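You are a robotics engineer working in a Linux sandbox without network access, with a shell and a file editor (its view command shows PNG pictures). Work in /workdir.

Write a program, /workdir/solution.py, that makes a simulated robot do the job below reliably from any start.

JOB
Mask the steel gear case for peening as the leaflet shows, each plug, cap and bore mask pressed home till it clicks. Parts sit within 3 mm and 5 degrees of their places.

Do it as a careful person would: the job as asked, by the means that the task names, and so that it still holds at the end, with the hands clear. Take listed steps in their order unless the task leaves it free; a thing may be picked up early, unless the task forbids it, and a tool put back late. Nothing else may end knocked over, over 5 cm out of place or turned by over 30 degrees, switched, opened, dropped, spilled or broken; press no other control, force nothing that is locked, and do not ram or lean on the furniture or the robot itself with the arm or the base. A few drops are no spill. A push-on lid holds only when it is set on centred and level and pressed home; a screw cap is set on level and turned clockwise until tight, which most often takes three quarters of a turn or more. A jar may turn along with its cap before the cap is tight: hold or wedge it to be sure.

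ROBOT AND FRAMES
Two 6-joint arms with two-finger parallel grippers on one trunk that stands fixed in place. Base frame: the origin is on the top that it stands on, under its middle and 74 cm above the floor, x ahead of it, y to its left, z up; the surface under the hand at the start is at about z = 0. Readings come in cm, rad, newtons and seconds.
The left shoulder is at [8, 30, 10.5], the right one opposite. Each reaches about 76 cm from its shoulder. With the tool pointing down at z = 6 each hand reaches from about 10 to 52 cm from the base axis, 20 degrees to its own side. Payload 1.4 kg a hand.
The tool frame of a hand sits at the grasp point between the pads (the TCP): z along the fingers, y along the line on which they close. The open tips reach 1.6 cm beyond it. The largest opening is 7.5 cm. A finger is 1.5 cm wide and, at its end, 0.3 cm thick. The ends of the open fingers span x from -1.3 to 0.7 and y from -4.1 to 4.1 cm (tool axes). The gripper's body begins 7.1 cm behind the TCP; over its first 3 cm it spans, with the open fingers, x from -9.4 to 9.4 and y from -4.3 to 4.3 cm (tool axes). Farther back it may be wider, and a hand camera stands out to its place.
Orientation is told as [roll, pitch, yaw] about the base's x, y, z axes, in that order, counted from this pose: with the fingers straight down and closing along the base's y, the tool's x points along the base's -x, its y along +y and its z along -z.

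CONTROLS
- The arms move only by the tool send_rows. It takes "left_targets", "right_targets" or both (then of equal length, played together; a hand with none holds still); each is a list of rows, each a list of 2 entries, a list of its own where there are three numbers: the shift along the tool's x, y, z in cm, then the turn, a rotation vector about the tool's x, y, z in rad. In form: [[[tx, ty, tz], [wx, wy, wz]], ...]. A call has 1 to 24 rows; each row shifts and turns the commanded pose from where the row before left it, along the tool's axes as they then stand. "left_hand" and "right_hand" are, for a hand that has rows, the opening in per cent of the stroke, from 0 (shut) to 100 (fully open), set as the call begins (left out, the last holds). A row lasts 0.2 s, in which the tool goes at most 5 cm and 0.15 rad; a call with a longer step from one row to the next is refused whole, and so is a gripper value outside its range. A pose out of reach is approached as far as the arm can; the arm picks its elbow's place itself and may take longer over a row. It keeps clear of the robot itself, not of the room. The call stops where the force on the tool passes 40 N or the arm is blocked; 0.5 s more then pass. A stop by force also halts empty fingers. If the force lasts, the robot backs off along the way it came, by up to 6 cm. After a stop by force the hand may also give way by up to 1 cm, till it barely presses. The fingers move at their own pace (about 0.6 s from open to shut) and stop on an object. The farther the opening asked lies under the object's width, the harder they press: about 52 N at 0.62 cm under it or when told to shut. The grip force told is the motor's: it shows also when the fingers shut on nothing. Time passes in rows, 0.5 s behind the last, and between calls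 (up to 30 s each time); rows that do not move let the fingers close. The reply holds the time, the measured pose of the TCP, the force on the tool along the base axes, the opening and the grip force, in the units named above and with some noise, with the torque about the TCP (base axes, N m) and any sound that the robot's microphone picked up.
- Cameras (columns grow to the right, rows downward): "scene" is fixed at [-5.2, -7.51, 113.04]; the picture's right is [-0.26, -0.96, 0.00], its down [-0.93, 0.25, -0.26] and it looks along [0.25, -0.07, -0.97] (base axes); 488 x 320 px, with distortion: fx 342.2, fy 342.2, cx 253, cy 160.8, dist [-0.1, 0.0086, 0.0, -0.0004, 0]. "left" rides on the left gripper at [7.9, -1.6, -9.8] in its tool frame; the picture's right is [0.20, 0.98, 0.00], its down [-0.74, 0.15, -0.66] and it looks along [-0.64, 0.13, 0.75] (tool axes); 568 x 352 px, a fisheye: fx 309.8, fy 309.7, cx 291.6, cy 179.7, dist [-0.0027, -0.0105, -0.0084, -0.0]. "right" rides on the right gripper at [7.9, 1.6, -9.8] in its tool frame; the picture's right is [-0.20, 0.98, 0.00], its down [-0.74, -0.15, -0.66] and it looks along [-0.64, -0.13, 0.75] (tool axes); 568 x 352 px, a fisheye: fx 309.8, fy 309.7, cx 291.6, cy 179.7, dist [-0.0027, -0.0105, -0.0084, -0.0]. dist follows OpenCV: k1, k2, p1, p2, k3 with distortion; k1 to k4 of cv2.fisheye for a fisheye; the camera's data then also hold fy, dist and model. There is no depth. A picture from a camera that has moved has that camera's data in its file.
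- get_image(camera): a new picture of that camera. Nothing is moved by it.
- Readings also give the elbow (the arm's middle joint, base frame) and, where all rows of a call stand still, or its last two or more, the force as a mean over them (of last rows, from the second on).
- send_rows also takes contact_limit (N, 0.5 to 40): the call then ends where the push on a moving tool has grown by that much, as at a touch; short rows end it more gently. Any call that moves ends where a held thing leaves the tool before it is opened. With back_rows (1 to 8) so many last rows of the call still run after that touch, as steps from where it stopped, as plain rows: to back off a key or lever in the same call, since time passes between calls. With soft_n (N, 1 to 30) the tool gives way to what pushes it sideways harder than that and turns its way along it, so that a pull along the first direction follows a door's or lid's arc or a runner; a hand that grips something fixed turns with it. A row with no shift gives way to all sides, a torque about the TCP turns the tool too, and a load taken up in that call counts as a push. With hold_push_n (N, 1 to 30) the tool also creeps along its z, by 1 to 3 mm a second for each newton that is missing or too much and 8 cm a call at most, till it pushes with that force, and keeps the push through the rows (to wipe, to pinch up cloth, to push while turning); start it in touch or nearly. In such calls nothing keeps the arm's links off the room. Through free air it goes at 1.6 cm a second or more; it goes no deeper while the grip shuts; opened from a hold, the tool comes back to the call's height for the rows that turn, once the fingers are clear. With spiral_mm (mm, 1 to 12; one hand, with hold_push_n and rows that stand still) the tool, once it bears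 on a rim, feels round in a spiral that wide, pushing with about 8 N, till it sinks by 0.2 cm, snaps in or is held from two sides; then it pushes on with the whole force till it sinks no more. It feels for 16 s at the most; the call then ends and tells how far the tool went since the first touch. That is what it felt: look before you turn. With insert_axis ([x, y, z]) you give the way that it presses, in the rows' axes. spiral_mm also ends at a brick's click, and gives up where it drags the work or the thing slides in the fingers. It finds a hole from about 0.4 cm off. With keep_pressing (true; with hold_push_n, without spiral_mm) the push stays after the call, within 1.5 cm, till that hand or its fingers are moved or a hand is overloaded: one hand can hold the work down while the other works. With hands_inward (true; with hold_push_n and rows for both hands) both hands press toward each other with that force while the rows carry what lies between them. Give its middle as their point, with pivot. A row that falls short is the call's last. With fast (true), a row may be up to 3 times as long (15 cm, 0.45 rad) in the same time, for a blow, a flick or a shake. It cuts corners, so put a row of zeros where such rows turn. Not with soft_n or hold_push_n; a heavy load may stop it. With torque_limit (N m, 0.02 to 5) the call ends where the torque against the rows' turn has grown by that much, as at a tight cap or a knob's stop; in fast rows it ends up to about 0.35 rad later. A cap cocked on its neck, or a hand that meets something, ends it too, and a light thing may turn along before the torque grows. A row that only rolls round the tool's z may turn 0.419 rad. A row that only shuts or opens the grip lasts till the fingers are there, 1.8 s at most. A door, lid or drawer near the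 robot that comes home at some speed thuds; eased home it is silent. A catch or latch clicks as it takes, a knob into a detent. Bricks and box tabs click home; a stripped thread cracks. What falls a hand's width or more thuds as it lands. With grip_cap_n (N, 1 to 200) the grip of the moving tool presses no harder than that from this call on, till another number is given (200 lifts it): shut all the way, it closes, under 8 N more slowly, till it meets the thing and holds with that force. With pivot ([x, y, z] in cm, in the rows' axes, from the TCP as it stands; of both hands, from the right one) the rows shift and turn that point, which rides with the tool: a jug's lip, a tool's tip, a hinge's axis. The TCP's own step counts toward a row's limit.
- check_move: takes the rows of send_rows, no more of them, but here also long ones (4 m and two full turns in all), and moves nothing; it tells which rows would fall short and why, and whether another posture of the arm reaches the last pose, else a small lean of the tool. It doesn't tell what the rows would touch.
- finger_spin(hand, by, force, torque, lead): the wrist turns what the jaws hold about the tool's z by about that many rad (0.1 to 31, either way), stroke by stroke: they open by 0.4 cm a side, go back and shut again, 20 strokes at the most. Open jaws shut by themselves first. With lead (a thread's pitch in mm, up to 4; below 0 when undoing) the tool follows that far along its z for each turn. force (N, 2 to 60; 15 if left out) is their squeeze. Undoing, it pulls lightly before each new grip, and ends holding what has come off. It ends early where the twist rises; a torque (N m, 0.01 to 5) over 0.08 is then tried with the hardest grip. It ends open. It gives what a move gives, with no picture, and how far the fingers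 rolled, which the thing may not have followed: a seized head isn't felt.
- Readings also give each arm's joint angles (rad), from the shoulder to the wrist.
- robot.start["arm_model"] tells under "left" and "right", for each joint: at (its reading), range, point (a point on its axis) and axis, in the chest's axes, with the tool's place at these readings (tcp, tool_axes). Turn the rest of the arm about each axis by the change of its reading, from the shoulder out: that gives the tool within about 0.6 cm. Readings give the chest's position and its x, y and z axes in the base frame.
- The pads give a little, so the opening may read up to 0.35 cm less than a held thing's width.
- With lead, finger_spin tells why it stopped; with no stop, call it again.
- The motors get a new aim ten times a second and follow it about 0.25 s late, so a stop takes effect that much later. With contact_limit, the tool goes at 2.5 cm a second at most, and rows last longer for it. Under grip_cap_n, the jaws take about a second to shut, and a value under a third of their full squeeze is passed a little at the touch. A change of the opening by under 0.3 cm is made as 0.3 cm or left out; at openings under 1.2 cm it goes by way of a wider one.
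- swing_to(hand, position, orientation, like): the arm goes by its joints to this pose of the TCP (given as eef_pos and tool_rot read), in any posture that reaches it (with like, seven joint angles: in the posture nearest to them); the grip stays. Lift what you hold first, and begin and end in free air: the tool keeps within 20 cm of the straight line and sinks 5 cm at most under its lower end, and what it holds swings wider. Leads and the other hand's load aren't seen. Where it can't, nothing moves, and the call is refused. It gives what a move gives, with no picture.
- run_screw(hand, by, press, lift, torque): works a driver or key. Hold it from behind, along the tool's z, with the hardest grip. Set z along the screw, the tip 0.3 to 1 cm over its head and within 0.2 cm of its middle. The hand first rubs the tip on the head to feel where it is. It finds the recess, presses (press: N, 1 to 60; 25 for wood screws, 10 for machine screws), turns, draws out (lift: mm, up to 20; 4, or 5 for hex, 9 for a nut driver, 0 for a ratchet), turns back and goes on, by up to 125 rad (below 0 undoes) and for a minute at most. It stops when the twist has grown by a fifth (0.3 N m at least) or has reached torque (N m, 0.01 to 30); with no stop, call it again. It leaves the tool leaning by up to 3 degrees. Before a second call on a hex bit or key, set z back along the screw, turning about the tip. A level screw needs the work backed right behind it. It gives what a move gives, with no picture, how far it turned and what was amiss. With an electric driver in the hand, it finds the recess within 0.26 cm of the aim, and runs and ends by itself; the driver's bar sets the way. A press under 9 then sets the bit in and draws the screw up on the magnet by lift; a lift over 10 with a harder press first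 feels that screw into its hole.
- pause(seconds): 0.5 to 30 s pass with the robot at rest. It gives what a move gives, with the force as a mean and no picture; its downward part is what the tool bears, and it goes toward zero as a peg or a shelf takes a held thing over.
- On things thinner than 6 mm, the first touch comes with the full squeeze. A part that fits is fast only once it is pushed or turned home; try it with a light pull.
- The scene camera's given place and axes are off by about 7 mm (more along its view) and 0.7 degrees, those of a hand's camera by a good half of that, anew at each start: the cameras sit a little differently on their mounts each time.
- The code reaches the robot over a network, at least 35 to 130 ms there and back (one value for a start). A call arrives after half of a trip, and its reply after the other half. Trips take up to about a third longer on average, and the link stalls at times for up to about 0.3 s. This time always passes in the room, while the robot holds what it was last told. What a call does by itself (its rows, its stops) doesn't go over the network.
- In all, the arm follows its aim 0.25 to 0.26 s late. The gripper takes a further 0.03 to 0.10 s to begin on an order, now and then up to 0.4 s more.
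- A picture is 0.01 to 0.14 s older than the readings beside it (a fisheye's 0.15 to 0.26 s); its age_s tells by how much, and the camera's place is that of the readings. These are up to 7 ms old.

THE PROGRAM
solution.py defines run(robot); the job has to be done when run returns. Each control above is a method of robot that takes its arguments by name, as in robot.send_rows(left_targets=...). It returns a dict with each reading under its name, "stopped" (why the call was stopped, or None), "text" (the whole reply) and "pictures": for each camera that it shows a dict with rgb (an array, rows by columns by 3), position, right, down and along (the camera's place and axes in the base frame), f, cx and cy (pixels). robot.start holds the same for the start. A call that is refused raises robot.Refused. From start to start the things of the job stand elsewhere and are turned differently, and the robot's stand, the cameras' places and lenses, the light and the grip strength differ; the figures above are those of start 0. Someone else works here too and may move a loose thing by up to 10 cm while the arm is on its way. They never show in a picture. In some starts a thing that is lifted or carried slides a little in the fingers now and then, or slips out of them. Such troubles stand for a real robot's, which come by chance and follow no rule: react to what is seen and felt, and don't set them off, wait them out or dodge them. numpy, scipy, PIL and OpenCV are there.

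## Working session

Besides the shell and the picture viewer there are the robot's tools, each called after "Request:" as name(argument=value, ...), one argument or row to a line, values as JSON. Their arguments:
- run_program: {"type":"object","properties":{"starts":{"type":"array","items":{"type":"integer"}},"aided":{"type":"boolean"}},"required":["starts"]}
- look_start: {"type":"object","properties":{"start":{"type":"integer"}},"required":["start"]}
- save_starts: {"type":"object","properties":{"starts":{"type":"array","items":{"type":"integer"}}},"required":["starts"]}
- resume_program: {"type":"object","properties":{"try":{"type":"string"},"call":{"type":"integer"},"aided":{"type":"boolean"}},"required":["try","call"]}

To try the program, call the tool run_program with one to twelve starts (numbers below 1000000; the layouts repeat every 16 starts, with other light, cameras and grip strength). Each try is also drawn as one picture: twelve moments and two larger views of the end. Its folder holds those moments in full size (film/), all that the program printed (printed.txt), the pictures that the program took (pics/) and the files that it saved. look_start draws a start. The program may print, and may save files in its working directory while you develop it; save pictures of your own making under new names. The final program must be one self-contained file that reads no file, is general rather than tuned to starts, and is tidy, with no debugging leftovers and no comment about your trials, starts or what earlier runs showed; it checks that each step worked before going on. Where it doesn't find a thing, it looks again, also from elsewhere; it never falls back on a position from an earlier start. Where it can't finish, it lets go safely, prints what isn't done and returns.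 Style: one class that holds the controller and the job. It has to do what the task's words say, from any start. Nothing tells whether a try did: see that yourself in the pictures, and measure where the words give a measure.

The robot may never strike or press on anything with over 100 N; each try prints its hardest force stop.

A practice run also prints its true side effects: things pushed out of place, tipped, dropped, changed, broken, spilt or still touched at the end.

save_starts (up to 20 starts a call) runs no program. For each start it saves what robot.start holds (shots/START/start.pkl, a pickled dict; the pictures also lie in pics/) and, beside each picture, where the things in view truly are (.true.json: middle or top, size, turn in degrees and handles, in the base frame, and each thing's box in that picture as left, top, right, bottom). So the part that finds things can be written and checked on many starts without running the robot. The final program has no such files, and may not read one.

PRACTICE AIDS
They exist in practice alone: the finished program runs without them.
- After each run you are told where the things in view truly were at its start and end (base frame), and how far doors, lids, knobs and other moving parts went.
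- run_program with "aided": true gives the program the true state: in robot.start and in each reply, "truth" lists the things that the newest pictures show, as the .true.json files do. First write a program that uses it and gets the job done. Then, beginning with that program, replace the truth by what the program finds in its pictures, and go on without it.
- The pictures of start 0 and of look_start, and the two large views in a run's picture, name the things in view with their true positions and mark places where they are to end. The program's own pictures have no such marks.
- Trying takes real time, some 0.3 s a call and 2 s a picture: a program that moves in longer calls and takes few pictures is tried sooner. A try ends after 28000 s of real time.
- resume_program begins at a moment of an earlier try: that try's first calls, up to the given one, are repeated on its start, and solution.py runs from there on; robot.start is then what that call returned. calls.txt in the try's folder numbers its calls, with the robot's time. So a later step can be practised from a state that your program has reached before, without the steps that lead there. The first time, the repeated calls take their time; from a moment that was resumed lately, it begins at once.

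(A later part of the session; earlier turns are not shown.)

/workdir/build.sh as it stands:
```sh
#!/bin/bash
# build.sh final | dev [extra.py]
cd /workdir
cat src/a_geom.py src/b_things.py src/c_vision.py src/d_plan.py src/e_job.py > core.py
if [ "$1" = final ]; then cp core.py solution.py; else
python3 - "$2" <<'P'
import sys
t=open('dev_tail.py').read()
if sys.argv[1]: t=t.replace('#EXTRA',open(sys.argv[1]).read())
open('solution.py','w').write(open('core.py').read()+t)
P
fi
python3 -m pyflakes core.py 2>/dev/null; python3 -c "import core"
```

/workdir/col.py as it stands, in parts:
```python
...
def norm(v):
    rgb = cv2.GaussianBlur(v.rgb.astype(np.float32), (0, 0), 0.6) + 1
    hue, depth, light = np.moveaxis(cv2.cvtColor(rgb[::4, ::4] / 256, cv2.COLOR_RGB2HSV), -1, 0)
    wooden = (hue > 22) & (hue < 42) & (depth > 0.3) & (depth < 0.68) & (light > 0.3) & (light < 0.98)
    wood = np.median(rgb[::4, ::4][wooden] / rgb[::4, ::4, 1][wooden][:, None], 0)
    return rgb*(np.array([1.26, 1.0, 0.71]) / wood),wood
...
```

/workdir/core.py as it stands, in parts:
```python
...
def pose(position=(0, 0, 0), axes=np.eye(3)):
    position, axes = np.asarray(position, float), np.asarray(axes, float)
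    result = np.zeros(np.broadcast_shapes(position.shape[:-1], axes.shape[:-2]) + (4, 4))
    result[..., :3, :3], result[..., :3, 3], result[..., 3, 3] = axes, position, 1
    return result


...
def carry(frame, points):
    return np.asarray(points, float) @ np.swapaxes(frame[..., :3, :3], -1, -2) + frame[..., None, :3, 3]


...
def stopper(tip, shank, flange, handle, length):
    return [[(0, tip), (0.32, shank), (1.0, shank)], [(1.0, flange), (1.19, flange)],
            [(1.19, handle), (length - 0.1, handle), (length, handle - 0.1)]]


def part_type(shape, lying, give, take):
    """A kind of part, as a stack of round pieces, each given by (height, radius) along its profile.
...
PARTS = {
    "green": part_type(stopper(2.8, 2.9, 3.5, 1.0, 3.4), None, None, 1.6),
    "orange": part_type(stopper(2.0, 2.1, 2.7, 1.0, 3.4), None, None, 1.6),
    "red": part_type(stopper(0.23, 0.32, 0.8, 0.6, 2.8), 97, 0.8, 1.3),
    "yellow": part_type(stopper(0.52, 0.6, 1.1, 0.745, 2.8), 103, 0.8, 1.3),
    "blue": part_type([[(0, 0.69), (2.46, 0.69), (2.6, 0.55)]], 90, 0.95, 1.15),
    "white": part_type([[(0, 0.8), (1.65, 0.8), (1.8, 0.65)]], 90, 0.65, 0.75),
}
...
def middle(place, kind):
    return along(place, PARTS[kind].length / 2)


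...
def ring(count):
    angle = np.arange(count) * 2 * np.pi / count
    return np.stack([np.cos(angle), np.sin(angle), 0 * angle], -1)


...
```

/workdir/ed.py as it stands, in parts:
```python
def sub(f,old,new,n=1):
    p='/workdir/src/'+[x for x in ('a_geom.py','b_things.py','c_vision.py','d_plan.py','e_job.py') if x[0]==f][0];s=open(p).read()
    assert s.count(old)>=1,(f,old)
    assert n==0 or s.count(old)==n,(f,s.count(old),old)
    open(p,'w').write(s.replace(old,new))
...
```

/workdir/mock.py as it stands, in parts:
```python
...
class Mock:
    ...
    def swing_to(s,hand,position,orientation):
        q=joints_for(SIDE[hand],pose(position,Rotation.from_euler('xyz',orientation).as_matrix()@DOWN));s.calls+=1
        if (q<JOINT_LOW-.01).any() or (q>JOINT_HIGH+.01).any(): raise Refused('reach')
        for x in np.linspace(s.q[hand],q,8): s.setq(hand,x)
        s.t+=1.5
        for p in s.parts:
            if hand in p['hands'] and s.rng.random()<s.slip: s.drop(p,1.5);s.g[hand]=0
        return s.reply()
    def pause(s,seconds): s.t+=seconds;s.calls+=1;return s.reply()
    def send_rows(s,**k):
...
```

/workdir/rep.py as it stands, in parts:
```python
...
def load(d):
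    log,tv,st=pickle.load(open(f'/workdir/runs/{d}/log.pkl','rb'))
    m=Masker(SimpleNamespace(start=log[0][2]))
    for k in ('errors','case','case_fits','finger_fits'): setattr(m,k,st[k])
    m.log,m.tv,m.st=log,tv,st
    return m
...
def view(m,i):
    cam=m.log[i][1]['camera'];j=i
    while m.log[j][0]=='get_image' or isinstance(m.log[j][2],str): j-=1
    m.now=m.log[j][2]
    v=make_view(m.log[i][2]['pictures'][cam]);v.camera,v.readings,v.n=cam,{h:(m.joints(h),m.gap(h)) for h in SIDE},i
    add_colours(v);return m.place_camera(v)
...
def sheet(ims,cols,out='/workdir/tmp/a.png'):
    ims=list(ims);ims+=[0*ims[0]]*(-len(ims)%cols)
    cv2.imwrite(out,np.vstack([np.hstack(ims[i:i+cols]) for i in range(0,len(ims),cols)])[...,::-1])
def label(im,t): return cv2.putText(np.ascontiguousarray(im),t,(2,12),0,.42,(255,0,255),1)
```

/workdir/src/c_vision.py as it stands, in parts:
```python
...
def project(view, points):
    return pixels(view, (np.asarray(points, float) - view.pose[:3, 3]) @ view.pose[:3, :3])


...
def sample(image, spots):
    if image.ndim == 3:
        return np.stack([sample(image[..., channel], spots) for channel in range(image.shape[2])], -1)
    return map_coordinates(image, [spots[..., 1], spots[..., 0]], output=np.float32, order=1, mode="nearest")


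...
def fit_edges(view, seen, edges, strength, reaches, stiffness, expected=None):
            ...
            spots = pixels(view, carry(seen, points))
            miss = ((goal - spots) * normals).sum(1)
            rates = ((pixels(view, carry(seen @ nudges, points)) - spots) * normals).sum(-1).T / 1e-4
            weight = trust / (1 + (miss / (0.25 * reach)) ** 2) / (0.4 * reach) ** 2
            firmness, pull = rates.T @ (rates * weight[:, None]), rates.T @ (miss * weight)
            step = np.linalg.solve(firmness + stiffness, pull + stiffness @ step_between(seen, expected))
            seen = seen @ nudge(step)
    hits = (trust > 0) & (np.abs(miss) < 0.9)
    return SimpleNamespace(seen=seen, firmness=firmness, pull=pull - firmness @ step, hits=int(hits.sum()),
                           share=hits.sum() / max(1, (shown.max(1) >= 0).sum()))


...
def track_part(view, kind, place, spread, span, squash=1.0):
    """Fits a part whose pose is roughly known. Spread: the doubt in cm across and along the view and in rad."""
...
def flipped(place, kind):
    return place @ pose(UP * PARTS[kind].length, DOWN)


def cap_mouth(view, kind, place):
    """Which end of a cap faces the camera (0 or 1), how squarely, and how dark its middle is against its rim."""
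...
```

```bash
cd /workdir && cat rep.py tv.py ed.py; ls; ls tries 2>/dev/null | tail -8
```

```text
"""replay helper: views of a logged run with its final calibration"""
import pickle,sys,os
from core import *
np.set_printoptions(precision=2,suppress=True,linewidth=200)
def load(d):
    log,tv,st=pickle.load(open(f'/workdir/runs/{d}/log.pkl','rb'))
    m=Masker(SimpleNamespace(start=log[0][2]))
    for k in ('errors','case','case_fits','finger_fits'): setattr(m,k,st[k])
    m.log,m.tv,m.st=log,tv,st
    return m
def pics(m): return [i for i,(n,k,r) in enumerate(m.log) if n=='get_image']
def view(m,i):
    cam=m.log[i][1]['camera'];j=i
    while m.log[j][0]=='get_image' or isinstance(m.log[j][2],str): j-=1
    m.now=m.log[j][2]
    v=make_view(m.log[i][2]['pictures'][cam]);v.camera,v.readings,v.n=cam,{h:(m.joints(h),m.gap(h)) for h in SIDE},i
    add_colours(v);return m.place_camera(v)
def crop(v,c,r=24,z=4,img=None):
    img=v.rgb if img is None else img
    M=np.array([[z,0,-z*(c[0]-r)],[0,z,-z*(c[1]-r)]],float)
    return cv2.warpAffine(img,M,(2*r*z,2*r*z),flags=cv2.INTER_CUBIC),M
def sheet(ims,cols,out='/workdir/tmp/a.png'):
    ims=list(ims);ims+=[0*ims[0]]*(-len(ims)%cols)
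    cv2.imwrite(out,np.vstack([np.hstack(ims[i:i+cols]) for i in range(0,len(ims),cols)])[...,::-1])
def label(im,t): return cv2.putText(np.ascontiguousarray(im),t,(2,12),0,.42,(255,0,255),1)
"""tv.py run sel... : draws tracked parts (blue = guess, magenta = fit); sel = kind or call numbers"""
from rep import *
def draw(m,rec,r=None,z=None,S=300):
    n,kind,vp,guess,fit,share,hands,spread,span=rec
    v=view(m,n);v.pose=vp;v.hands=hands
    c=project(v,middle(guess if fit is None else fit,kind));d=np.linalg.norm(middle(guess,kind)-vp[:3,3])
    r=int(310/d*max(PARTS[kind].radius*1.35,2.0));z=S/(2*r)
    M=np.array([[z,0,-z*(c[0]-r)],[0,z,-z*(c[1]-r)]],float);im=cv2.warpAffine(v.rgb,M,(S,S),flags=cv2.INTER_CUBIC)
    for P,col in((guess,(0,255,255)),(fit,(255,0,255))):
        if P is None: continue
        pts,_=outline(v,np.linalg.inv(vp)@P,PARTS[kind].shape)
        for u in project(v,carry(P,pts))@M[:,:2].T+M[:,2]: cv2.circle(im,tuple(int(round(x)) for x in u),1 if col[0] else 0,col,-1)
    return label(im,f'{n} {kind} {share or 0:.2f}')
if __name__=='__main__':
    ims=[]
    for a in sys.argv[1:]:
        if os.path.isdir('runs/'+a): m=load(a);continue
        R=[r for r in m.tv if r[1]==a or str(r[0])==a];best={}
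        for r in R:
            if r[0] not in best or (r[5] or 0)>(best[r[0]][5] or 0): best[r[0]]=r
        ims+=[draw(m,r) for r in best.values()]
    sheet(ims[:25],5)
def sub(f,old,new,n=1):
    p='/workdir/src/'+[x for x in ('a_geom.py','b_things.py','c_vision.py','d_plan.py','e_job.py') if x[0]==f][0];s=open(p).read()
    assert s.count(old)>=1,(f,old)
    assert n==0 or s.count(old)==n,(f,s.count(old),old)
    open(p,'w').write(s.replace(old,new))
def between(f,a,b,new):
    p='/workdir/src/'+[x for x in ('a_geom.py','b_things.py','c_vision.py','d_plan.py','e_job.py') if x[0]==f][0];s=open(p).read()
    i=s.index(a);j=s.index(b,i+1) if b else len(s);open(p,'w').write(s[:i]+new+s[j:])
aik.py
an2.py
base_exp.py
build.sh
cal1.py
cal2.py
cam.py
casefit.py
cmdlog.py
col.py
core.py
dat.py
dev_tail.py
dims.py
dips.py
ed.py
exp_tail.py
findcase.py
fing.py
fing2.py
kin.py
mock.py
mont.py
pics
prof.py
rep.py
runs
sag.py
seq.py
shots
solution.py
src
src_v1
src_v2
start0
sz.py
t1.py
t2.py
t3.py
t4.py
t5.py
t6.py
t7.py
t8.py
tmp
tv.py
w1.py
w2.py
x1.py
x2.py
x3.py
z1.py
z2.py
z3.py
```

```bash
cd /workdir && cat mock.py
```

```text
"""Offline stand-in for the robot: ideal kinematics + joint offsets, crude renderer. For logic checks only."""
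import sys,os,pickle,json,glob,time,copy
from core import *
KIND=dict(red='red',yellow='yellow',blue='blue',white='white',large='green',small='orange')
COL=dict(red=(190,45,30),yellow=(200,155,25),blue=(35,75,160),white=(225,220,210),green=(50,130,65),orange=(225,100,25))
CASEY=[-25.6,-15.6,-25.6,-26,-15,-25,-26,-27,-25,-27.6,3.6,14,-21,-16.4,-26.8,-22]
class Refused(Exception): pass
class Mock:
    Refused=Refused
    def __init__(s,n,slip=0):
        s.rng=rng=np.random.default_rng(n);k=n%16;s.slip=slip
        s.st=st=pickle.load(open(f'/workdir/shots/{k}/start.pkl','rb'))
        s.case=pose([27.5 if k==6 else 32.5,CASEY[k],0]);s.t=0;s.calls=0;s.pics=0
        s.racks=[pose([31.5,CASEY[k]+d,0],turn(UP*rng.normal(0,.1))) for d in(25.5,-25.5)]
        s.leaf=pose([rng.uniform(49,53),CASEY[k]+rng.uniform(-8,8),0],turn(UP*rng.uniform(-.15,.15)))
        T={}
        for f in glob.glob(f'/workdir/shots/{k}/pics/*.true.json'):
            d=json.load(open(f));d=d['things'] if isinstance(d,dict) else d
            for t in d:
                if t['name'].split()[0] in KIND: T[tuple(t['centre'])]=KIND[t['name'].split()[0]]
        if n>=32: T={}
        s.parts=[]
        for kind in ORDER:
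            P=[np.array(c) for c,kk in T.items() if kk==kind]
            while len(P)<sum(x[0]==kind for x in SEATS):
                c=np.array([rng.uniform(8,50),rng.uniform(-72,42),0]);r=min(np.hypot(c[0]-6,c[1]-30*i) for i in(1,-1));R=PARTS[kind].radius
                if 10<r<57 and np.hypot(*c[:2])>12 and s.floor(c,R+1.2)==0 and all(np.linalg.norm(c[:2]-np.array(o)[:2])>4+R for o in list(T)+P+[p['P'][:3,3] for p in s.parts]) : P.append(c)
            for c in P:
                while carry(np.linalg.inv(s.leaf),[c])[0,0]>-2.5 and abs(carry(np.linalg.inv(s.leaf),[c])[0,1])<23: s.leaf=shifted(s.leaf,[1,0,0])
                tilt=PARTS[kind].lying or 0
                if kind=='white' and rng.random()<.5: tilt=0
                s.parts.append(dict(kind=kind,P=s.rest(kind,c,turn(UP*rng.uniform(0,7))@turn([0,tilt,0])),hands={},seat=None))
        s.q={};s.g={h:7.5 for h in SIDE};s.err={h:np.r_[rng.normal(0,.022,6),np.zeros(4)] for h in SIDE};s.mt={};s.me={}
        for h in SIDE:
            T=pose(st[h+'_eef_pos'],Rotation.from_euler('xyz',st[h+'_tool_rot']).as_matrix()@DOWN);s.q[h]=joints_for(SIDE[h],T)
            s.mt[h]=np.linalg.inv(T)@make_view(st['pictures'][h]).told;s.me[h]=nudge(np.r_[rng.normal(0,.3,3),rng.normal(0,.005,3)])
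        s.start=s.reply();s.start['pictures']={c:s.picture(c) for c in('left','right','scene')}
    def floor(s,c,m=0):
        if (np.abs(carry(np.linalg.inv(s.case),[c])[0,:2])<np.array(PLATE[:2])+m).all(): return 1.5
        if any((np.abs(carry(np.linalg.inv(r),[c])[0,:2])<6.5+m).all() for r in s.racks): return 1.6
        return 0
    def rest(s,kind,c,R):
        P=pose(axes=R);return shifted(P,(np.array(c)-middle(P,kind))*[1,1,0]+UP*(s.floor(c)-underside(P,kind)))
    def tool(s,h): return arm_shape(SIDE[h],s.q[h]+s.err[h][:6])[0]
    def reply(s,stopped=None,text=''):
        r=dict(stopped=stopped,text=text,clock=s.t,heard='snap' if text else None)
        for h in SIDE:
            T=arm_shape(SIDE[h],s.q[h])[0];r[h+'_eef_pos']=T[:3,3].round(2).tolist();r[h+'_tool_rot']=Rotation.from_matrix(T[:3,:3]@DOWN).as_euler('xyz').round(3).tolist()
            r[h+'_finger_gap']=s.g[h];r[h+'_gripper_force']=0;r[h+'_ft_force']=r[h+'_mean force']=[0,0,0]
        return r
    def drop(s,p,far=0):
        k=p['kind'];z=p['P'][:3,2];t=0 if (z[2]>.9 and PARTS[k].is_cap) or PARTS[k].lying is None else PARTS[k].lying
        p['hands']={};p['P']=s.rest(k,middle(p['P'],k)+s.rng.normal(0,.1+far,3),turn(UP*(np.arctan2(z[1],z[0])+s.rng.normal(0,.05+far)))@turn([0,t,0]))
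    def setq(s,h,q):
        s.q[h]=q;T=s.tool(h)
        for p in s.parts:
            if h in p['hands'] and p['seat'] is None: p['P']=T@p['hands'][h]
        pts=carry(T,np.vstack(finger_points(s.g[h])))
        L=carry(np.linalg.inv(s.leaf),carry(T,hand_points(s.g[h])))
        if pts[:,2].min()<-.25 or ((L[:,0]*1.37>L[:,2]+1)&(abs(L[:,1])<21)).any(): print('COLLISION',h,s.calls,T[:3,3].round(1),pts[:,2].min().round(2))
    def swing_to(s,hand,position,orientation):
        q=joints_for(SIDE[hand],pose(position,Rotation.from_euler('xyz',orientation).as_matrix()@DOWN));s.calls+=1
        if (q<JOINT_LOW-.01).any() or (q>JOINT_HIGH+.01).any(): raise Refused('reach')
        for x in np.linspace(s.q[hand],q,8): s.setq(hand,x)
        s.t+=1.5
        for p in s.parts:
            if hand in p['hands'] and s.rng.random()<s.slip: s.drop(p,1.5);s.g[hand]=0
        return s.reply()
    def pause(s,seconds): s.t+=seconds;s.calls+=1;return s.reply()
    def send_rows(s,**k):
        h='left' if 'left_targets' in k else 'right';s.calls+=1;text=''
        assert 1<=len(k[h+'_targets'])<=24
        if h+'_hand' in k:
            assert 0<=k[h+'_hand']<=100
            g=k[h+'_hand']*.075;T=s.tool(h)
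            for p in s.parts:
                if h in p['hands'] and g>s.g[h]:
                    del p['hands'][h]
                    if not p['hands'] and p['seat'] is None: s.drop(p)
                elif g<s.g[h]:
                    G=np.linalg.inv(T)@p['P'];pr=PARTS[p['kind']].profile
                    pts=carry(G,np.vstack([ring(24)*np.interp(z,pr[:,0]+1e-6*np.arange(len(pr)),pr[:,1])+UP*z for z in np.arange(0,pr[-1,0]+.01,.1)]))
                    m=(pts[:,2]<TIP)&(pts[:,2]>-3)&(pts[:,0]<EDGE)&(pts[:,0]>np.interp(pts[:,2],FINGER[:,0],FINGER[:,1]))&(abs(pts[:,1])<s.g[h]/2+.2)
                    if m.any() and np.ptp(pts[m,1])>g:
                        g=np.ptp(pts[m,1]);p['hands'][h]=G if p['seat'] is not None else centred(G,p['kind'])
            s.g[h]=g
        T=arm_shape(SIDE[h],s.q[h])[0]
        for a,b in k[h+'_targets']:
            if np.linalg.norm(a)>5 or np.linalg.norm(b)>.15: raise Refused(f'long row {a} {b}')
            T=T@nudge(np.r_[a,b]);s.t+=.2
        q=joints_for(SIDE[h],T);d=q-s.q[h]
        s.aim=getattr(s,'aim',{});e=s.aim.get(h,np.zeros(6));tgt=q+e
        qn=np.clip(np.clip(s.q[h],tgt-JOINT_FRICTION,tgt+JOINT_FRICTION),JOINT_LOW,JOINT_HIGH);s.aim[h]=np.clip(tgt-qn,-.02,.02);s.setq(h,qn);s.t+=.6
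        if 'hold_push_n' in k:
            for p in s.parts:
                if h in p['hands']:
                    i=min(range(18),key=lambda i:np.linalg.norm((seat_place(s.case,i)-p['P'])[:2,3]));S=seat_place(s.case,i);d=(S-p['P'])[:3,3]
                    if np.linalg.norm(d[:2])<.45 and SEATS[i][0]==p['kind'] and p['P'][2,2]>.99:
                        s.setq(h,joints_for(SIDE[h],shifted(s.tool(h),d))-s.err[h][:6]);p['seat']=i;text='sound: a click'
                    else: print('MISS',d,p['P'][:3,2])
            s.t+=3
        return s.reply(None,text)
    def get_image(s,camera): s.calls+=1;s.pics+=1;return dict(pictures={camera:s.picture(camera)},text='',stopped=None)
    def picture(s,c):
        pic=dict(s.st['pictures'][c]);v=make_view(pic)
        if c in SIDE:
            told=arm_shape(SIDE[c],s.q[c])[0]@s.mt[c];v.pose=s.tool(c)@s.mt[c]@s.me[c]
            pic.update(position=told[:3,3],right=told[:3,0],down=told[:3,1],along=told[:3,2])
        else: v.pose=v.told
        H,W=v.rgb.shape[:2];im=np.zeros((2*H,2*W,3),np.uint8);im[:]=(190,150,107)
        def poly(P,col,hull=True):
            if not hull: P=np.vstack([np.linspace(a,b,12) for a,b in zip(P,np.roll(P,-1,0))])
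            if ((P-v.pose[:3,3])@v.pose[:3,2]).max()<1: return
            u=np.round((project(v,P)*2+.5)*8).astype(np.int32);cv2.fillPoly(im,[cv2.convexHull(u) if hull else u],tuple(int(x) for x in col),shift=3)
        def cyl(c,r,z0,z1,col,top):
            poly(np.vstack([ring(40)*r+c*[1,1,0]+UP*z for z in(z0,z1)]),col);poly(ring(40)*r+c*[1,1,0]+UP*z1,top)
        def slab(T,a,b,z,col,top):
            q=np.array([[a,b,0],[a,-b,0],[-a,-b,0],[-a,b,0]])
            for i in range(4): poly(carry(T,np.array([q[i],q[i-1],q[i-1]+UP*z,q[i]+UP*z])),col,False)
            poly(carry(T,q+UP*z),top,False)
        poly(carry(s.leaf,[[0,21,0],[0,-21,0],[19.3,-21,26.5],[19.3,21,26.5]]),(215,208,195),False)
        for r in s.racks: slab(r,6.5,6.5,1.6,(40,40,40),(62,64,66))
        slab(s.case,8.4,13.6,1.5,(70,70,70),(120,120,120))
        L=[]
        for i,(k,x,y) in enumerate(SEATS):
            cc=carry(s.case,[[x,y,0]])[0];o,n,t=BOSSES[k]
            def f(cc=cc,o=o,n=n,t=t):
                cyl(cc,o,1.5,3,(80,80,80),(190,190,190))
                if t>3: cyl(cc,n,3,t,(90,90,90),(200,200,200))
                else: poly(ring(40)*n+cc+UP*3,(50,50,50))
            L.append((np.linalg.norm(cc+UP*2-v.pose[:3,3])+100,f))
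        for p in s.parts:
            def f(p=p):
                pt=PARTS[p['kind']];col=np.array(COL[p['kind']])
                for pc in pt.shape[(p['seat'] is not None and not pt.is_cap):]: poly(carry(p['P'],np.vstack([ring(40)*r+UP*z for z,r in pc])),col)
                if pt.is_cap and (v.pose[:3,3]-p['P'][:3,3])@p['P'][:3,2]<0: poly(carry(p['P'],ring(30)*.4),col*.3)
            L.append((np.linalg.norm(middle(p['P'],p['kind'])-v.pose[:3,3])-1.5*bool(p['hands']),f))
        if c in SIDE:
            for sg in(1,-1):
                P=carry(s.tool(c),(np.vstack([FINGER_OUTLINE,[[.7,2,-7],[-7,0.1,-7]]])+[0,s.g[c]/2,0])*[1,sg,1]);L.append((13.2,lambda P=P:poly(P,(48,44,42),False)))
        for _,f in sorted(L,key=lambda a:-a[0]): f()
        im=cv2.GaussianBlur(cv2.resize(im,(W,H),interpolation=cv2.INTER_AREA),(0,0),.6)
        pic['rgb']=np.clip(im+s.rng.normal(0,2,im.shape),0,255).astype(np.uint8);return pic
if __name__=='__main__':
    n=int(sys.argv[1]);os.makedirs(f'/workdir/tmp/m{n}',exist_ok=True);src=open('/workdir/solution.py').read();os.chdir(f'/workdir/tmp/m{n}')
    m=Mock(n,float(sys.argv[2]) if len(sys.argv)>2 else 0);G={};exec(compile(src,'/workdir/solution.py','exec'),G);t=time.time();G['run'](m)
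    print(n,'seated',sum(p['seat'] is not None for p in m.parts),'t',round(m.t),'calls',m.calls,'pics',m.pics,'real',round(time.time()-t))
```

```bash
cd /workdir && ls runs | tail -8; for d in runs/012*; do echo $d; grep -n "pressed\|^\[.*fit" $d/notes.txt | cut -c1-170 | head -6; done; d=$(ls -d runs/012* | head -1); grep -n "hold_push" $d/calls.txt | cut -c1-200 | head -5; grep -h "mouth \[" runs/012*/notes.txt | grep "track" | awk '{print $3, $NF, $(NF-1), $(NF-2)}' | wc -l
```

```text
011_start0
011_start10
011_start3
011_start4
012_start0
012_start10
012_start3
012_start4
runs/012_start0
28:[90 t=98 real=172] fit right
41:[106 t=116 real=202] fit right
54:[124 t=136 real=230] fit right
77:   pressed True calls 1 [ 0.05 -0.06 -1.04] F [-1.4, 0.5, 12.19] [1.2, 0.2, 15.5] 2.07
92:[185 t=224 real=364] fit right
126:   pressed True calls 2 [ 0.2   0.01 -1.4 ] F [-3.99, 0.41, 24.1] [-5.4, 1.9, 25.4] 2.07
runs/012_start10
31:[91 t=100 real=179] fit left
54:   pressed True calls 1 [ 0.02  0.01 -1.  ] F [1.24, -1.05, 11.02] [2.1, -1.6, 14.8] 2.07
70:[155 t=200 real=325] fit right
89:   pressed True calls 2 [ 0.    0.07 -1.17] F [-0.34, -1.29, 20.47] [-0.3, -2.1, 23.2] 2.03
110:[223 t=304 real=506] fit left
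144:   pressed True calls 1 [ 0.18  0.03 -1.03] F [1.65, -0.92, 11.33] [1.6, -0.6, 13.6] 1.04
runs/012_start3
36:[103 t=113 real=195] fit right
49:[121 t=133 real=227] fit right
74:[197 t=213 real=354] fit right
97:   pressed True calls 2 [ 0.12  0.13 -1.36] F [-2.66, 0.42, 23.9] [-2.5, -0.1, 26.1] 2.01
126:[283 t=329 real=553] fit right
159:   pressed True calls 1 [ 0.05 -0.03 -1.09] F [0.45, 0.0, 10.08] [0.6, 0.6, 13.7] 1.03
runs/012_start4
35:[104 t=112 real=194] fit right
49:[123 t=133 real=226] fit right
82:   pressed True calls 2 [ 0.07  0.1  -1.12] F [-0.72, 0.11, 22.52] [-0.7, -2.0, 25.3] 2.03
93:[192 t=247 real=409] fit right
127:   pressed True calls 2 [ 0.12  0.12 -1.32] F [-3.24, -1.05, 23.75] [-4.3, -1.1, 25.0] 2.06
148:[274 t=379 real=624] fit right
253
```

```bash
cd /workdir && sed -n 195,225p runs/012_start0/calls.txt | cut -c1-150; sed -n 120,128p runs/012_start0/notes.txt | cut -c1-200; python3 - <<'P'
from rep import *
m=load('012_start0')
for i,(n,k,r) in enumerate(m.log):
    if 'hold_push_n' in k: print(i,k['hold_push_n'],k['insert_axis'],r['heard'] if 'heard' in r else None)
i=[i for i,(n,k,r) in enumerate(m.log) if 'hold_push_n' in k][2]
print(m.log[i][2]['text'][:1500])
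P
```

```text
195 245.9 s get_image
196 247.0 s send_rows
197 250.8 s send_rows
198 254.6 s send_rows
199 258.3 s send_rows
200 262.1 s send_rows
201 263.2 s pause
202 263.3 s get_image
203 267.2 s send_rows
204 271.0 s send_rows
205 274.8 s send_rows
206 278.6 s send_rows
207 279.7 s pause
208 279.7 s get_image
209 283.7 s send_rows
210 287.5 s send_rows
211 291.2 s send_rows
212 292.3 s pause
213 292.4 s get_image
214 296.3 s send_rows
215 297.4 s pause
216 297.5 s get_image
217 299.8 s send_rows
218 301.4 s send_rows
219 302.8 s send_rows
220 303.9 s pause
221 304.0 s get_image
222 305.6 s send_rows
223 307.2 s send_rows
224 308.3 s pause
225 308.4 s get_image
   held foot [ 0.67 -0.05  3.03] axis [-0.2   0.03 -0.98]
   mouth 216 foot-mouth [-0.1  -0.1   0.43] way 0.031 tilt [-0.28  0.59]
[216 t=297 real=485] dip right
   lower 1.18 foot-mouth [ 0.13 -0.04 -0.4 ] F [0.6, 0.1, 2.0]
   lower 0.50 foot-mouth [ 0.07 -0.07 -0.74] F [1.4, -0.2, 3.3]
   reply 223 send_rows None ['heard: snap']
   pressed True calls 2 [ 0.2   0.01 -1.4 ] F [-3.99, 0.41, 24.1] [-5.4, 1.9, 25.4] 2.07
[227 t=312 real=513] advance red
[227 t=312 real=513] examine ('red', array([ 15.46, -20.49,   0.8 ]))
149 20 [0.19940853839081543, 0.008554353398897664, 0.9798791036922683] snap
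222 20 [0.1963830064088821, -0.027656258540075345, 0.9801371568078452] None
223 30 [0.1963830064088821, -0.027656258540075345, 0.9801371568078452] snap
298 20 [0.20397273340208955, -0.005896700809603735, 0.978958810648355] snap
403 20 [0.24460047475662042, 0.030241830582995854, 0.9691522271706448] snap
1088 20 [0.05633950291123415, 0.21471274959810369, 0.975050919475326] None
1089 30 [0.05633950291123415, 0.21471274959810369, 0.975050919475326] None
1090 30 [0.05633950291123415, 0.21471274959810369, 0.975050919475326] None
clock: 307.2
left_eef_pos: [18.27, 40.28, 12.44]
left_tool_rot: [-0.002, -0.092, 0.705]
left_ft_force: [0.3, -0.3, -0.4]
left_mean force: [0.07, 0.1, -0.03]
left_torque: [0.02, -0.03, 0.02]
left_finger_gap: 7.5
left_gripper_force: 0.0
left_joint angles: [-0.7, -0.349, 0.0, 2.101, 1.297, 1.569, 0.005]
left_elbow: [0.61, 25.49, 35.3]
right_eef_pos: [32.63, -31.44, 4.9]
right_tool_rot: [0.019, -0.218, 0.534]
right_ft_force: [-5.4, 1.9, 25.4]
right_mean force: [-3.99, 0.41, 24.1]
right_torque: [-0.32, -0.2, 0.1]
right_finger_gap: 2.07
right_gripper_force: 49.4
right_joint angles: [-0.051, 0.003, 0.0, 2.112, 0.855, 1.435, -0.574]
right_elbow: [8.11, -30.09, 36.9]
right joints allow a turn about the tool's z of: [2.793, -1.396]
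chest position: [-0.0, -0.0, 10.49]
chest axes: [[1.0, 0.0, 0.0003], [0.0, 1.0, -0.0003], [-0.0003, 0.0003, 1.0]]
heard: snap
```

```bash
cd /workdir && cat > solution.py <<'P'
import numpy as np
def run(robot):
    s=robot.start
    def show(t,r): print(t, r["clock"], r["right_eef_pos"], r["right_tool_rot"], r["right_ft_force"], r["right_finger_gap"], r.get("heard"), r.get("stopped"))
    show("start",s)
    S=[[0,0,0],[0,0,0]]
    p=np.array(s["right_eef_pos"])+[0,0,0.3]
    try:
        r=robot.swing_to(hand="right",position=p.tolist(),orientation=list(s["right_tool_rot"])); show("swing",r)
    except robot.Refused as e: print("refused",e)
    r=robot.pause(seconds=0.5); show("pause",r)
    r=robot.send_rows(right_targets=[S],right_hand=45); show("open",r)
    r=robot.send_rows(right_targets=[[[-0.2,0,-1.0],[0,0,0]]]*3); show("lift",r)
    r=robot.pause(seconds=0.5); show("pause",r)
P
```

```text
(no output)
```

Request:
resume_program(
  try="012_start0",
  call=223,
)

```text
start 0: the program ran to its end; ended at 313 s after 5 calls; force stops 0; side effects: none; picture: runs/013_start0/film.png
truly, at the start (base frame, cm): large bore mask middle [20.2, 15.2, 1.7], turned 52.0 degrees; small bore mask middle [19.4, -69.8, 1.7], turned 122.0 degrees; red masking plug middle [29.0, 7.9, 0.7], turned -28.0 degrees; red masking plug middle [16.4, -19.9, 0.7], turned -170.0 degrees; red masking plug middle [14.8, -11.4, 0.7], turned 108.0 degrees; red masking plug middle [34.7, -70.1, 0.7], turned -59.0 degrees; red masking plug middle [29.1, -68.5, 0.7], turned 136.0 degrees; red masking plug middle [6.7, -47.2, 0.7], turned -110.0 degrees; yellow masking plug middle [42.0, 9.7, 1.0], turned 150.0 degrees; yellow masking plug middle [48.5, -5.5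, 1.0], turned -69.0 degrees; yellow masking plug middle [49.6, -62.6, 1.0], turned 26.0 degrees; yellow masking plug middle [46.0, -55.3, 1.0], turned -66.0 degrees; blue masking cap middle [37.5, -1.1, 2.3], turned 14.0 degrees; blue masking cap middle [39.4, 15.1, 0.7], turned 53.0 degrees; blue masking cap middle [25.7, -60.0, 0.7], turned -14.0 degrees; blue masking cap middle [17.9, -29.1, 0.7], turned 133.0 degrees
truly, at the end (base frame, cm): large bore mask middle [32.5, -21.5, 3.8], turned -169.0 degrees; small bore mask middle [32.5, -31.4, 3.8], turned 121.0 degrees; red masking plug middle [29.0, 7.9, 0.7], turned -28.0 degrees; red masking plug middle [16.4, -19.9, 0.7], turned -170.0 degrees; red masking plug middle [14.8, -11.4, 0.7], turned 108.0 degrees; red masking plug middle [34.7, -70.1, 0.7], turned -59.0 degrees; red masking plug middle [29.1, -68.5, 0.7], turned 136.0 degrees; red masking plug middle [6.7, -47.2, 0.7], turned -110.0 degrees; yellow masking plug middle [42.0, 9.7, 1.0], turned 150.0 degrees; yellow masking plug middle [48.5, -5.5, 1.0], turned -69.0 degrees; yellow masking plug middle [49.6, -62.6, 1.0], turned 26.0 degrees; yellow masking plug middle [46.0, -55.3, 1.0], turned -66.0 degrees; blue masking cap middle [37.5, -1.1, 2.3], turned 14.0 degrees; blue masking cap middle [39.4, 15.1, 0.7], turned 53.0 degrees; blue masking cap middle [25.7, -60.0, 0.7], turned -14.0 degrees; blue masking cap middle [17.9, -29.1, 0.7], turned 133.0 degrees
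start 307.2 [32.61, -31.44, 4.9] [0.019, -0.218, 0.534] [-4.5, 0.1, 25.2] 2.07 snap None
swing 308.0 [32.66, -31.46, 5.35] [0.014, -0.225, 0.536] [-1.0, 2.0, 0.3] 2.07 None None
pause 309.1 [32.67, -31.47, 5.35] [0.014, -0.225, 0.536] [-2.9, 1.3, 0.3] 2.07 None None
open 310.1 [32.59, -31.33, 5.34] [0.021, -0.225, 0.534] [-1.0, -0.3, 1.2] 3.37 None None
lift 311.3 [32.36, -31.49, 7.72] [0.03, -0.209, 0.531] [-0.1, 0.5, -1.2] 3.37 None None
pause 312.4 [32.36, -31.49, 7.72] [0.03, -0.211, 0.531] [-0.1, 1.2, -1.3] 3.37 None None
```

```bash
cd /workdir && cat > cm.py <<'P'
from rep import *
import glob
out=[]
for d in sorted(glob.glob('runs/01[12]_*')):
    try: m=load(d[5:])
    except Exception as e: print(d,e); continue
    best={}
    for r in m.tv:
        if r[1] in('blue','white') and r[4] is not None and r[5]>0.5 and (r[0] not in best or r[5]>best[r[0]][5]): best[r[0]]=r
    for n,r in best.items():
        n,kind,vp,guess,fit,share,hands,spread,span=r[:9]
        if spread[0]==0.25: continue
        v=view(m,n);v.pose=vp;v.hands=hands
        f=track_part(v,kind,fit,(0.4,0.15,0.1),4,0.85 if spread[0]==0.5 else 1)
        if not f: continue
        out.append((d[5:],n,kind,v,f.place,spread[0]))
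pickle.dump(out,open('tmp/caps.pkl','wb'));print(len(out))
P
OMP_NUM_THREADS=1 python3 cm.py && python3 - <<'P'
import sys;sys.path.insert(0,'/workdir')
from rep import *
C=pickle.load(open('/workdir/tmp/caps.pkl','rb'));ims=[]
for i,(d,n,kind,v,P,s) in enumerate(C):
    end,facing,tone=cap_mouth(v,kind,P)
    c=project(v,middle(P,kind));dist=np.linalg.norm(middle(P,kind)-v.pose[:3,3]);r=310/dist*1.9;z=170/(2*r)
    M=np.array([[z,0,-z*(c[0]-r)],[0,z,-z*(c[1]-r)]],float);im=cv2.warpAffine(v.rgb,M,(170,170),flags=cv2.INTER_CUBIC)
    im=(255*(im/255)**0.7).astype(np.uint8)
    ims.append(label(im,f'{i} e{end} f{facing:.2f} t{tone:.2f}'))
sheet(ims[:56],8)
P
```

```text
44
```

View /workdir/tmp/a.png

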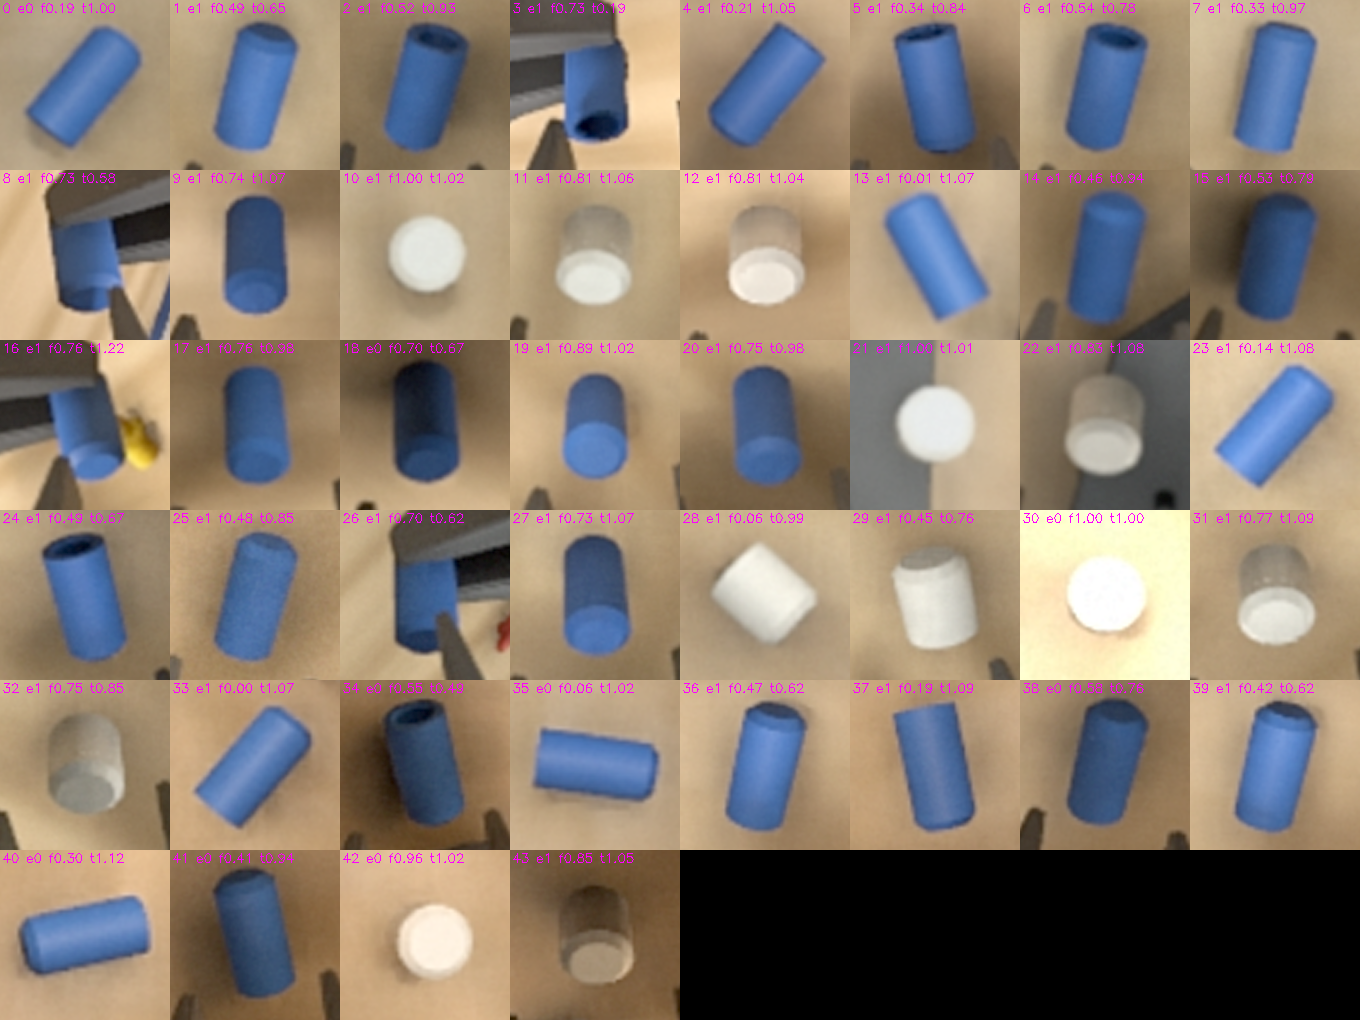

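```bash
cd /workdir && python3 - <<'P'
from ed import *
sub('c','''    return SimpleNamespace(seen=seen, firmness=firmness, pull=pull - firmness @ step, hits=int(hits.sum()),
                           share=hits.sum() / max(1, (shown.max(1) >= 0).sum()))''','''    return SimpleNamespace(seen=seen, firmness=firmness, hits=int(hits.sum()),
                           share=hits.sum() / max(1, (shown.max(1) >= 0).sum()),
                           scatter=np.sqrt((trust * np.minimum(miss ** 2, 1)).sum() / max(trust.sum(), 1)))''')
sub('b','''part_type([[(0, 0.69), (2.46, 0.69), (2.6, 0.55)]]''','''part_type([[(0, 0.68), (2.47, 0.68), (2.6, 0.55)]]''')
sub('b','''[[(0, 0.8), (1.65, 0.8), (1.8, 0.65)]]''','''[[(0, 0.8), (1.64, 0.8), (1.8, 0.64)]]''')
sub('b','stopper(2.8, 2.9, 3.5, 1.0, 3.4)','stopper(2.8, 2.9, 3.5, 1.05, 3.4)')
sub('b','stopper(2.0, 2.1, 2.7, 1.0, 3.4)','stopper(2.0, 2.1, 2.7, 1.05, 3.4)')
sub('b','''(1.19, flange)],
            [(1.19, handle)''','''(1.2, flange)],
            [(1.2, handle)''')
P
grep -n "\.pull" src/*.py; ./build.sh dev; cat > cm2.py <<'P'
from rep import *
C=pickle.load(open('/workdir/tmp/caps.pkl','rb'))
OPEN={2,3,5,6,24,34}
for i,(d,n,kind,v,P,s) in enumerate(C):
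    end,facing,tone=cap_mouth(v,kind,P)
    if not end: P=flipped(P,kind)
    sq=0.85 if s==0.5 else 1
    F=[track_part(v,kind,Q,(0.4,0.3,0.1),0,sq) for Q in (P,flipped(P,kind))]
    part=PARTS[kind];Q=F[1].place
    # end face samples under the open hypothesis
    def S(r,n=24): return sample(v.light,project(v,carry(Q,ring(n)*r)))
    inner=np.r_[S(0.12,8),S(0.24,16),S(0.33)];rim=S(part.head-0.13)
    print(i,kind,'OPEN' if i in OPEN else '    ','f %.2f'%facing,'scatter closed %.2f open %.2f  diff %.3f'%(F[0].scatter,F[1].scatter,F[1].scatter-F[0].scatter),'dark/rim20 %.2f  dark/rim50 %.2f'%(np.percentile(inner,15)/np.percentile(rim,20),np.percentile(inner,15)/np.percentile(rim,50)), 'sh %.2f %.2f'%(F[0].share,F[1].share))
P
OMP_NUM_THREADS=1 python3 cm2.py
```

```text
0 blue      f 0.19 scatter closed 0.29 open 0.15  diff -0.143 dark/rim20 1.09  dark/rim50 1.03 sh 0.97 1.00
1 blue      f 0.49 scatter closed 0.21 open 0.36  diff 0.141 dark/rim20 1.07  dark/rim50 0.74 sh 1.00 1.00
2 blue OPEN f 0.52 scatter closed 0.25 open 0.19  diff -0.064 dark/rim20 0.74  dark/rim50 0.66 sh 1.00 1.00
3 blue OPEN f 0.73 scatter closed 0.44 open 0.37  diff -0.068 dark/rim20 0.31  dark/rim50 0.25 sh 0.86 0.88
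4 blue      f 0.21 scatter closed 0.35 open 0.11  diff -0.242 dark/rim20 1.14  dark/rim50 1.04 sh 0.90 1.00
5 blue OPEN f 0.34 scatter closed 0.33 open 0.26  diff -0.075 dark/rim20 0.74  dark/rim50 0.69 sh 0.99 0.99
6 blue OPEN f 0.54 scatter closed 0.33 open 0.15  diff -0.177 dark/rim20 0.68  dark/rim50 0.61 sh 0.96 1.00
7 blue      f 0.33 scatter closed 0.19 open 0.43  diff 0.241 dark/rim20 1.29  dark/rim50 0.99 sh 1.00 0.89
8 blue      f 0.73 scatter closed 0.24 open 0.24  diff 0.004 dark/rim20 1.23  dark/rim50 0.80 sh 1.00 1.00
9 blue      f 0.74 scatter closed 0.19 open 0.18  diff -0.005 dark/rim20 1.20  dark/rim50 1.06 sh 1.00 1.00
10 white      f 1.00 scatter closed 0.20 open 0.14  diff -0.055 dark/rim20 1.11  dark/rim50 1.04 sh 1.00 1.00
11 white      f 0.81 scatter closed 0.38 open 0.37  diff -0.002 dark/rim20 1.21  dark/rim50 1.12 sh 0.90 0.91
12 white      f 0.81 scatter closed 0.38 open 0.37  diff -0.010 dark/rim20 1.15  dark/rim50 1.02 sh 0.97 0.98
13 blue      f 0.01 scatter closed 0.38 open 0.37  diff -0.006 dark/rim20 1.18  dark/rim50 1.09 sh 0.94 0.97
14 blue      f 0.46 scatter closed 0.26 open 0.38  diff 0.125 dark/rim20 1.11  dark/rim50 1.06 sh 1.00 0.94
15 blue      f 0.53 scatter closed 0.27 open 0.41  diff 0.141 dark/rim20 1.19  dark/rim50 0.94 sh 0.99 0.94
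16 blue      f 0.76 scatter closed 0.22 open 0.29  diff 0.074 dark/rim20 1.86  dark/rim50 1.21 sh 0.95 0.91
17 blue      f 0.76 scatter closed 0.16 open 0.18  diff 0.020 dark/rim20 1.19  dark/rim50 1.08 sh 1.00 1.00
18 blue      f 0.70 scatter closed 0.60 open 0.54  diff -0.059 dark/rim20 0.79  dark/rim50 0.62 sh 0.65 0.65
19 blue      f 0.89 scatter closed 0.20 open 0.20  diff 0.007 dark/rim20 1.12  dark/rim50 1.06 sh 1.00 1.00
20 blue      f 0.75 scatter closed 0.17 open 0.16  diff -0.005 dark/rim20 1.09  dark/rim50 1.02 sh 1.00 1.00
21 white      f 1.00 scatter closed 0.16 open 0.15  diff -0.002 dark/rim20 1.04  dark/rim50 1.02 sh 1.00 1.00
22 white      f 0.83 scatter closed 0.31 open 0.30  diff -0.012 dark/rim20 1.31  dark/rim50 1.05 sh 0.96 0.96
23 blue      f 0.14 scatter closed 0.31 open 0.18  diff -0.130 dark/rim20 1.16  dark/rim50 1.04 sh 0.94 1.00
24 blue OPEN f 0.49 scatter closed 0.24 open 0.17  diff -0.071 dark/rim20 0.51  dark/rim50 0.40 sh 1.00 1.00
25 blue      f 0.48 scatter closed 0.21 open 0.41  diff 0.194 dark/rim20 1.10  dark/rim50 1.02 sh 1.00 0.95
26 blue      f 0.70 scatter closed 0.22 open 0.26  diff 0.047 dark/rim20 1.02  dark/rim50 0.94 sh 0.89 0.89
27 blue      f 0.73 scatter closed 0.18 open 0.17  diff -0.008 dark/rim20 1.10  dark/rim50 1.08 sh 1.00 1.00
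28 white      f 0.06 scatter closed 0.29 open 0.32  diff 0.035 dark/rim20 1.16  dark/rim50 1.00 sh 0.96 0.94
29 white      f 0.45 scatter closed 0.34 open 0.43  diff 0.092 dark/rim20 1.00  dark/rim50 0.77 sh 0.94 0.89
30 white      f 1.00 scatter closed 0.24 open 0.25  diff 0.011 dark/rim20 1.00  dark/rim50 1.00 sh 1.00 1.00
31 white      f 0.77 scatter closed 0.32 open 0.32  diff -0.002 dark/rim20 1.13  dark/rim50 1.08 sh 0.90 0.92
32 white      f 0.75 scatter closed 0.31 open 0.28  diff -0.023 dark/rim20 1.10  dark/rim50 0.92 sh 0.98 0.98
33 blue      f 0.00 scatter closed 0.24 open 0.27  diff 0.027 dark/rim20 1.22  dark/rim50 1.03 sh 0.98 0.94
34 blue OPEN f 0.55 scatter closed 0.34 open 0.33  diff -0.012 dark/rim20 0.59  dark/rim50 0.49 sh 0.96 0.97
35 blue      f 0.06 scatter closed 0.36 open 0.20  diff -0.160 dark/rim20 1.12  dark/rim50 1.01 sh 0.92 0.98
36 blue      f 0.47 scatter closed 0.19 open 0.36  diff 0.173 dark/rim20 1.08  dark/rim50 0.82 sh 1.00 0.99
37 blue      f 0.19 scatter closed 0.37 open 0.20  diff -0.167 dark/rim20 1.13  dark/rim50 1.06 sh 0.92 1.00
38 blue      f 0.58 scatter closed 0.23 open 0.29  diff 0.063 dark/rim20 1.16  dark/rim50 0.93 sh 0.99 0.97
39 blue      f 0.42 scatter closed 0.22 open 0.41  diff 0.192 dark/rim20 1.10  dark/rim50 0.74 sh 1.00 0.93
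40 blue      f 0.30 scatter closed 0.21 open 0.37  diff 0.159 dark/rim20 1.17  dark/rim50 0.89 sh 1.00 0.92
41 blue      f 0.41 scatter closed 0.25 open 0.39  diff 0.134 dark/rim20 1.16  dark/rim50 0.81 sh 1.00 0.96
42 white      f 0.96 scatter closed 0.49 open 0.52  diff 0.034 dark/rim20 1.12  dark/rim50 1.04 sh 0.58 0.56
43 white      f 0.85 scatter closed 0.46 open 0.42  diff -0.041 dark/rim20 1.74  dark/rim50 1.03 sh 0.88 0.95
```

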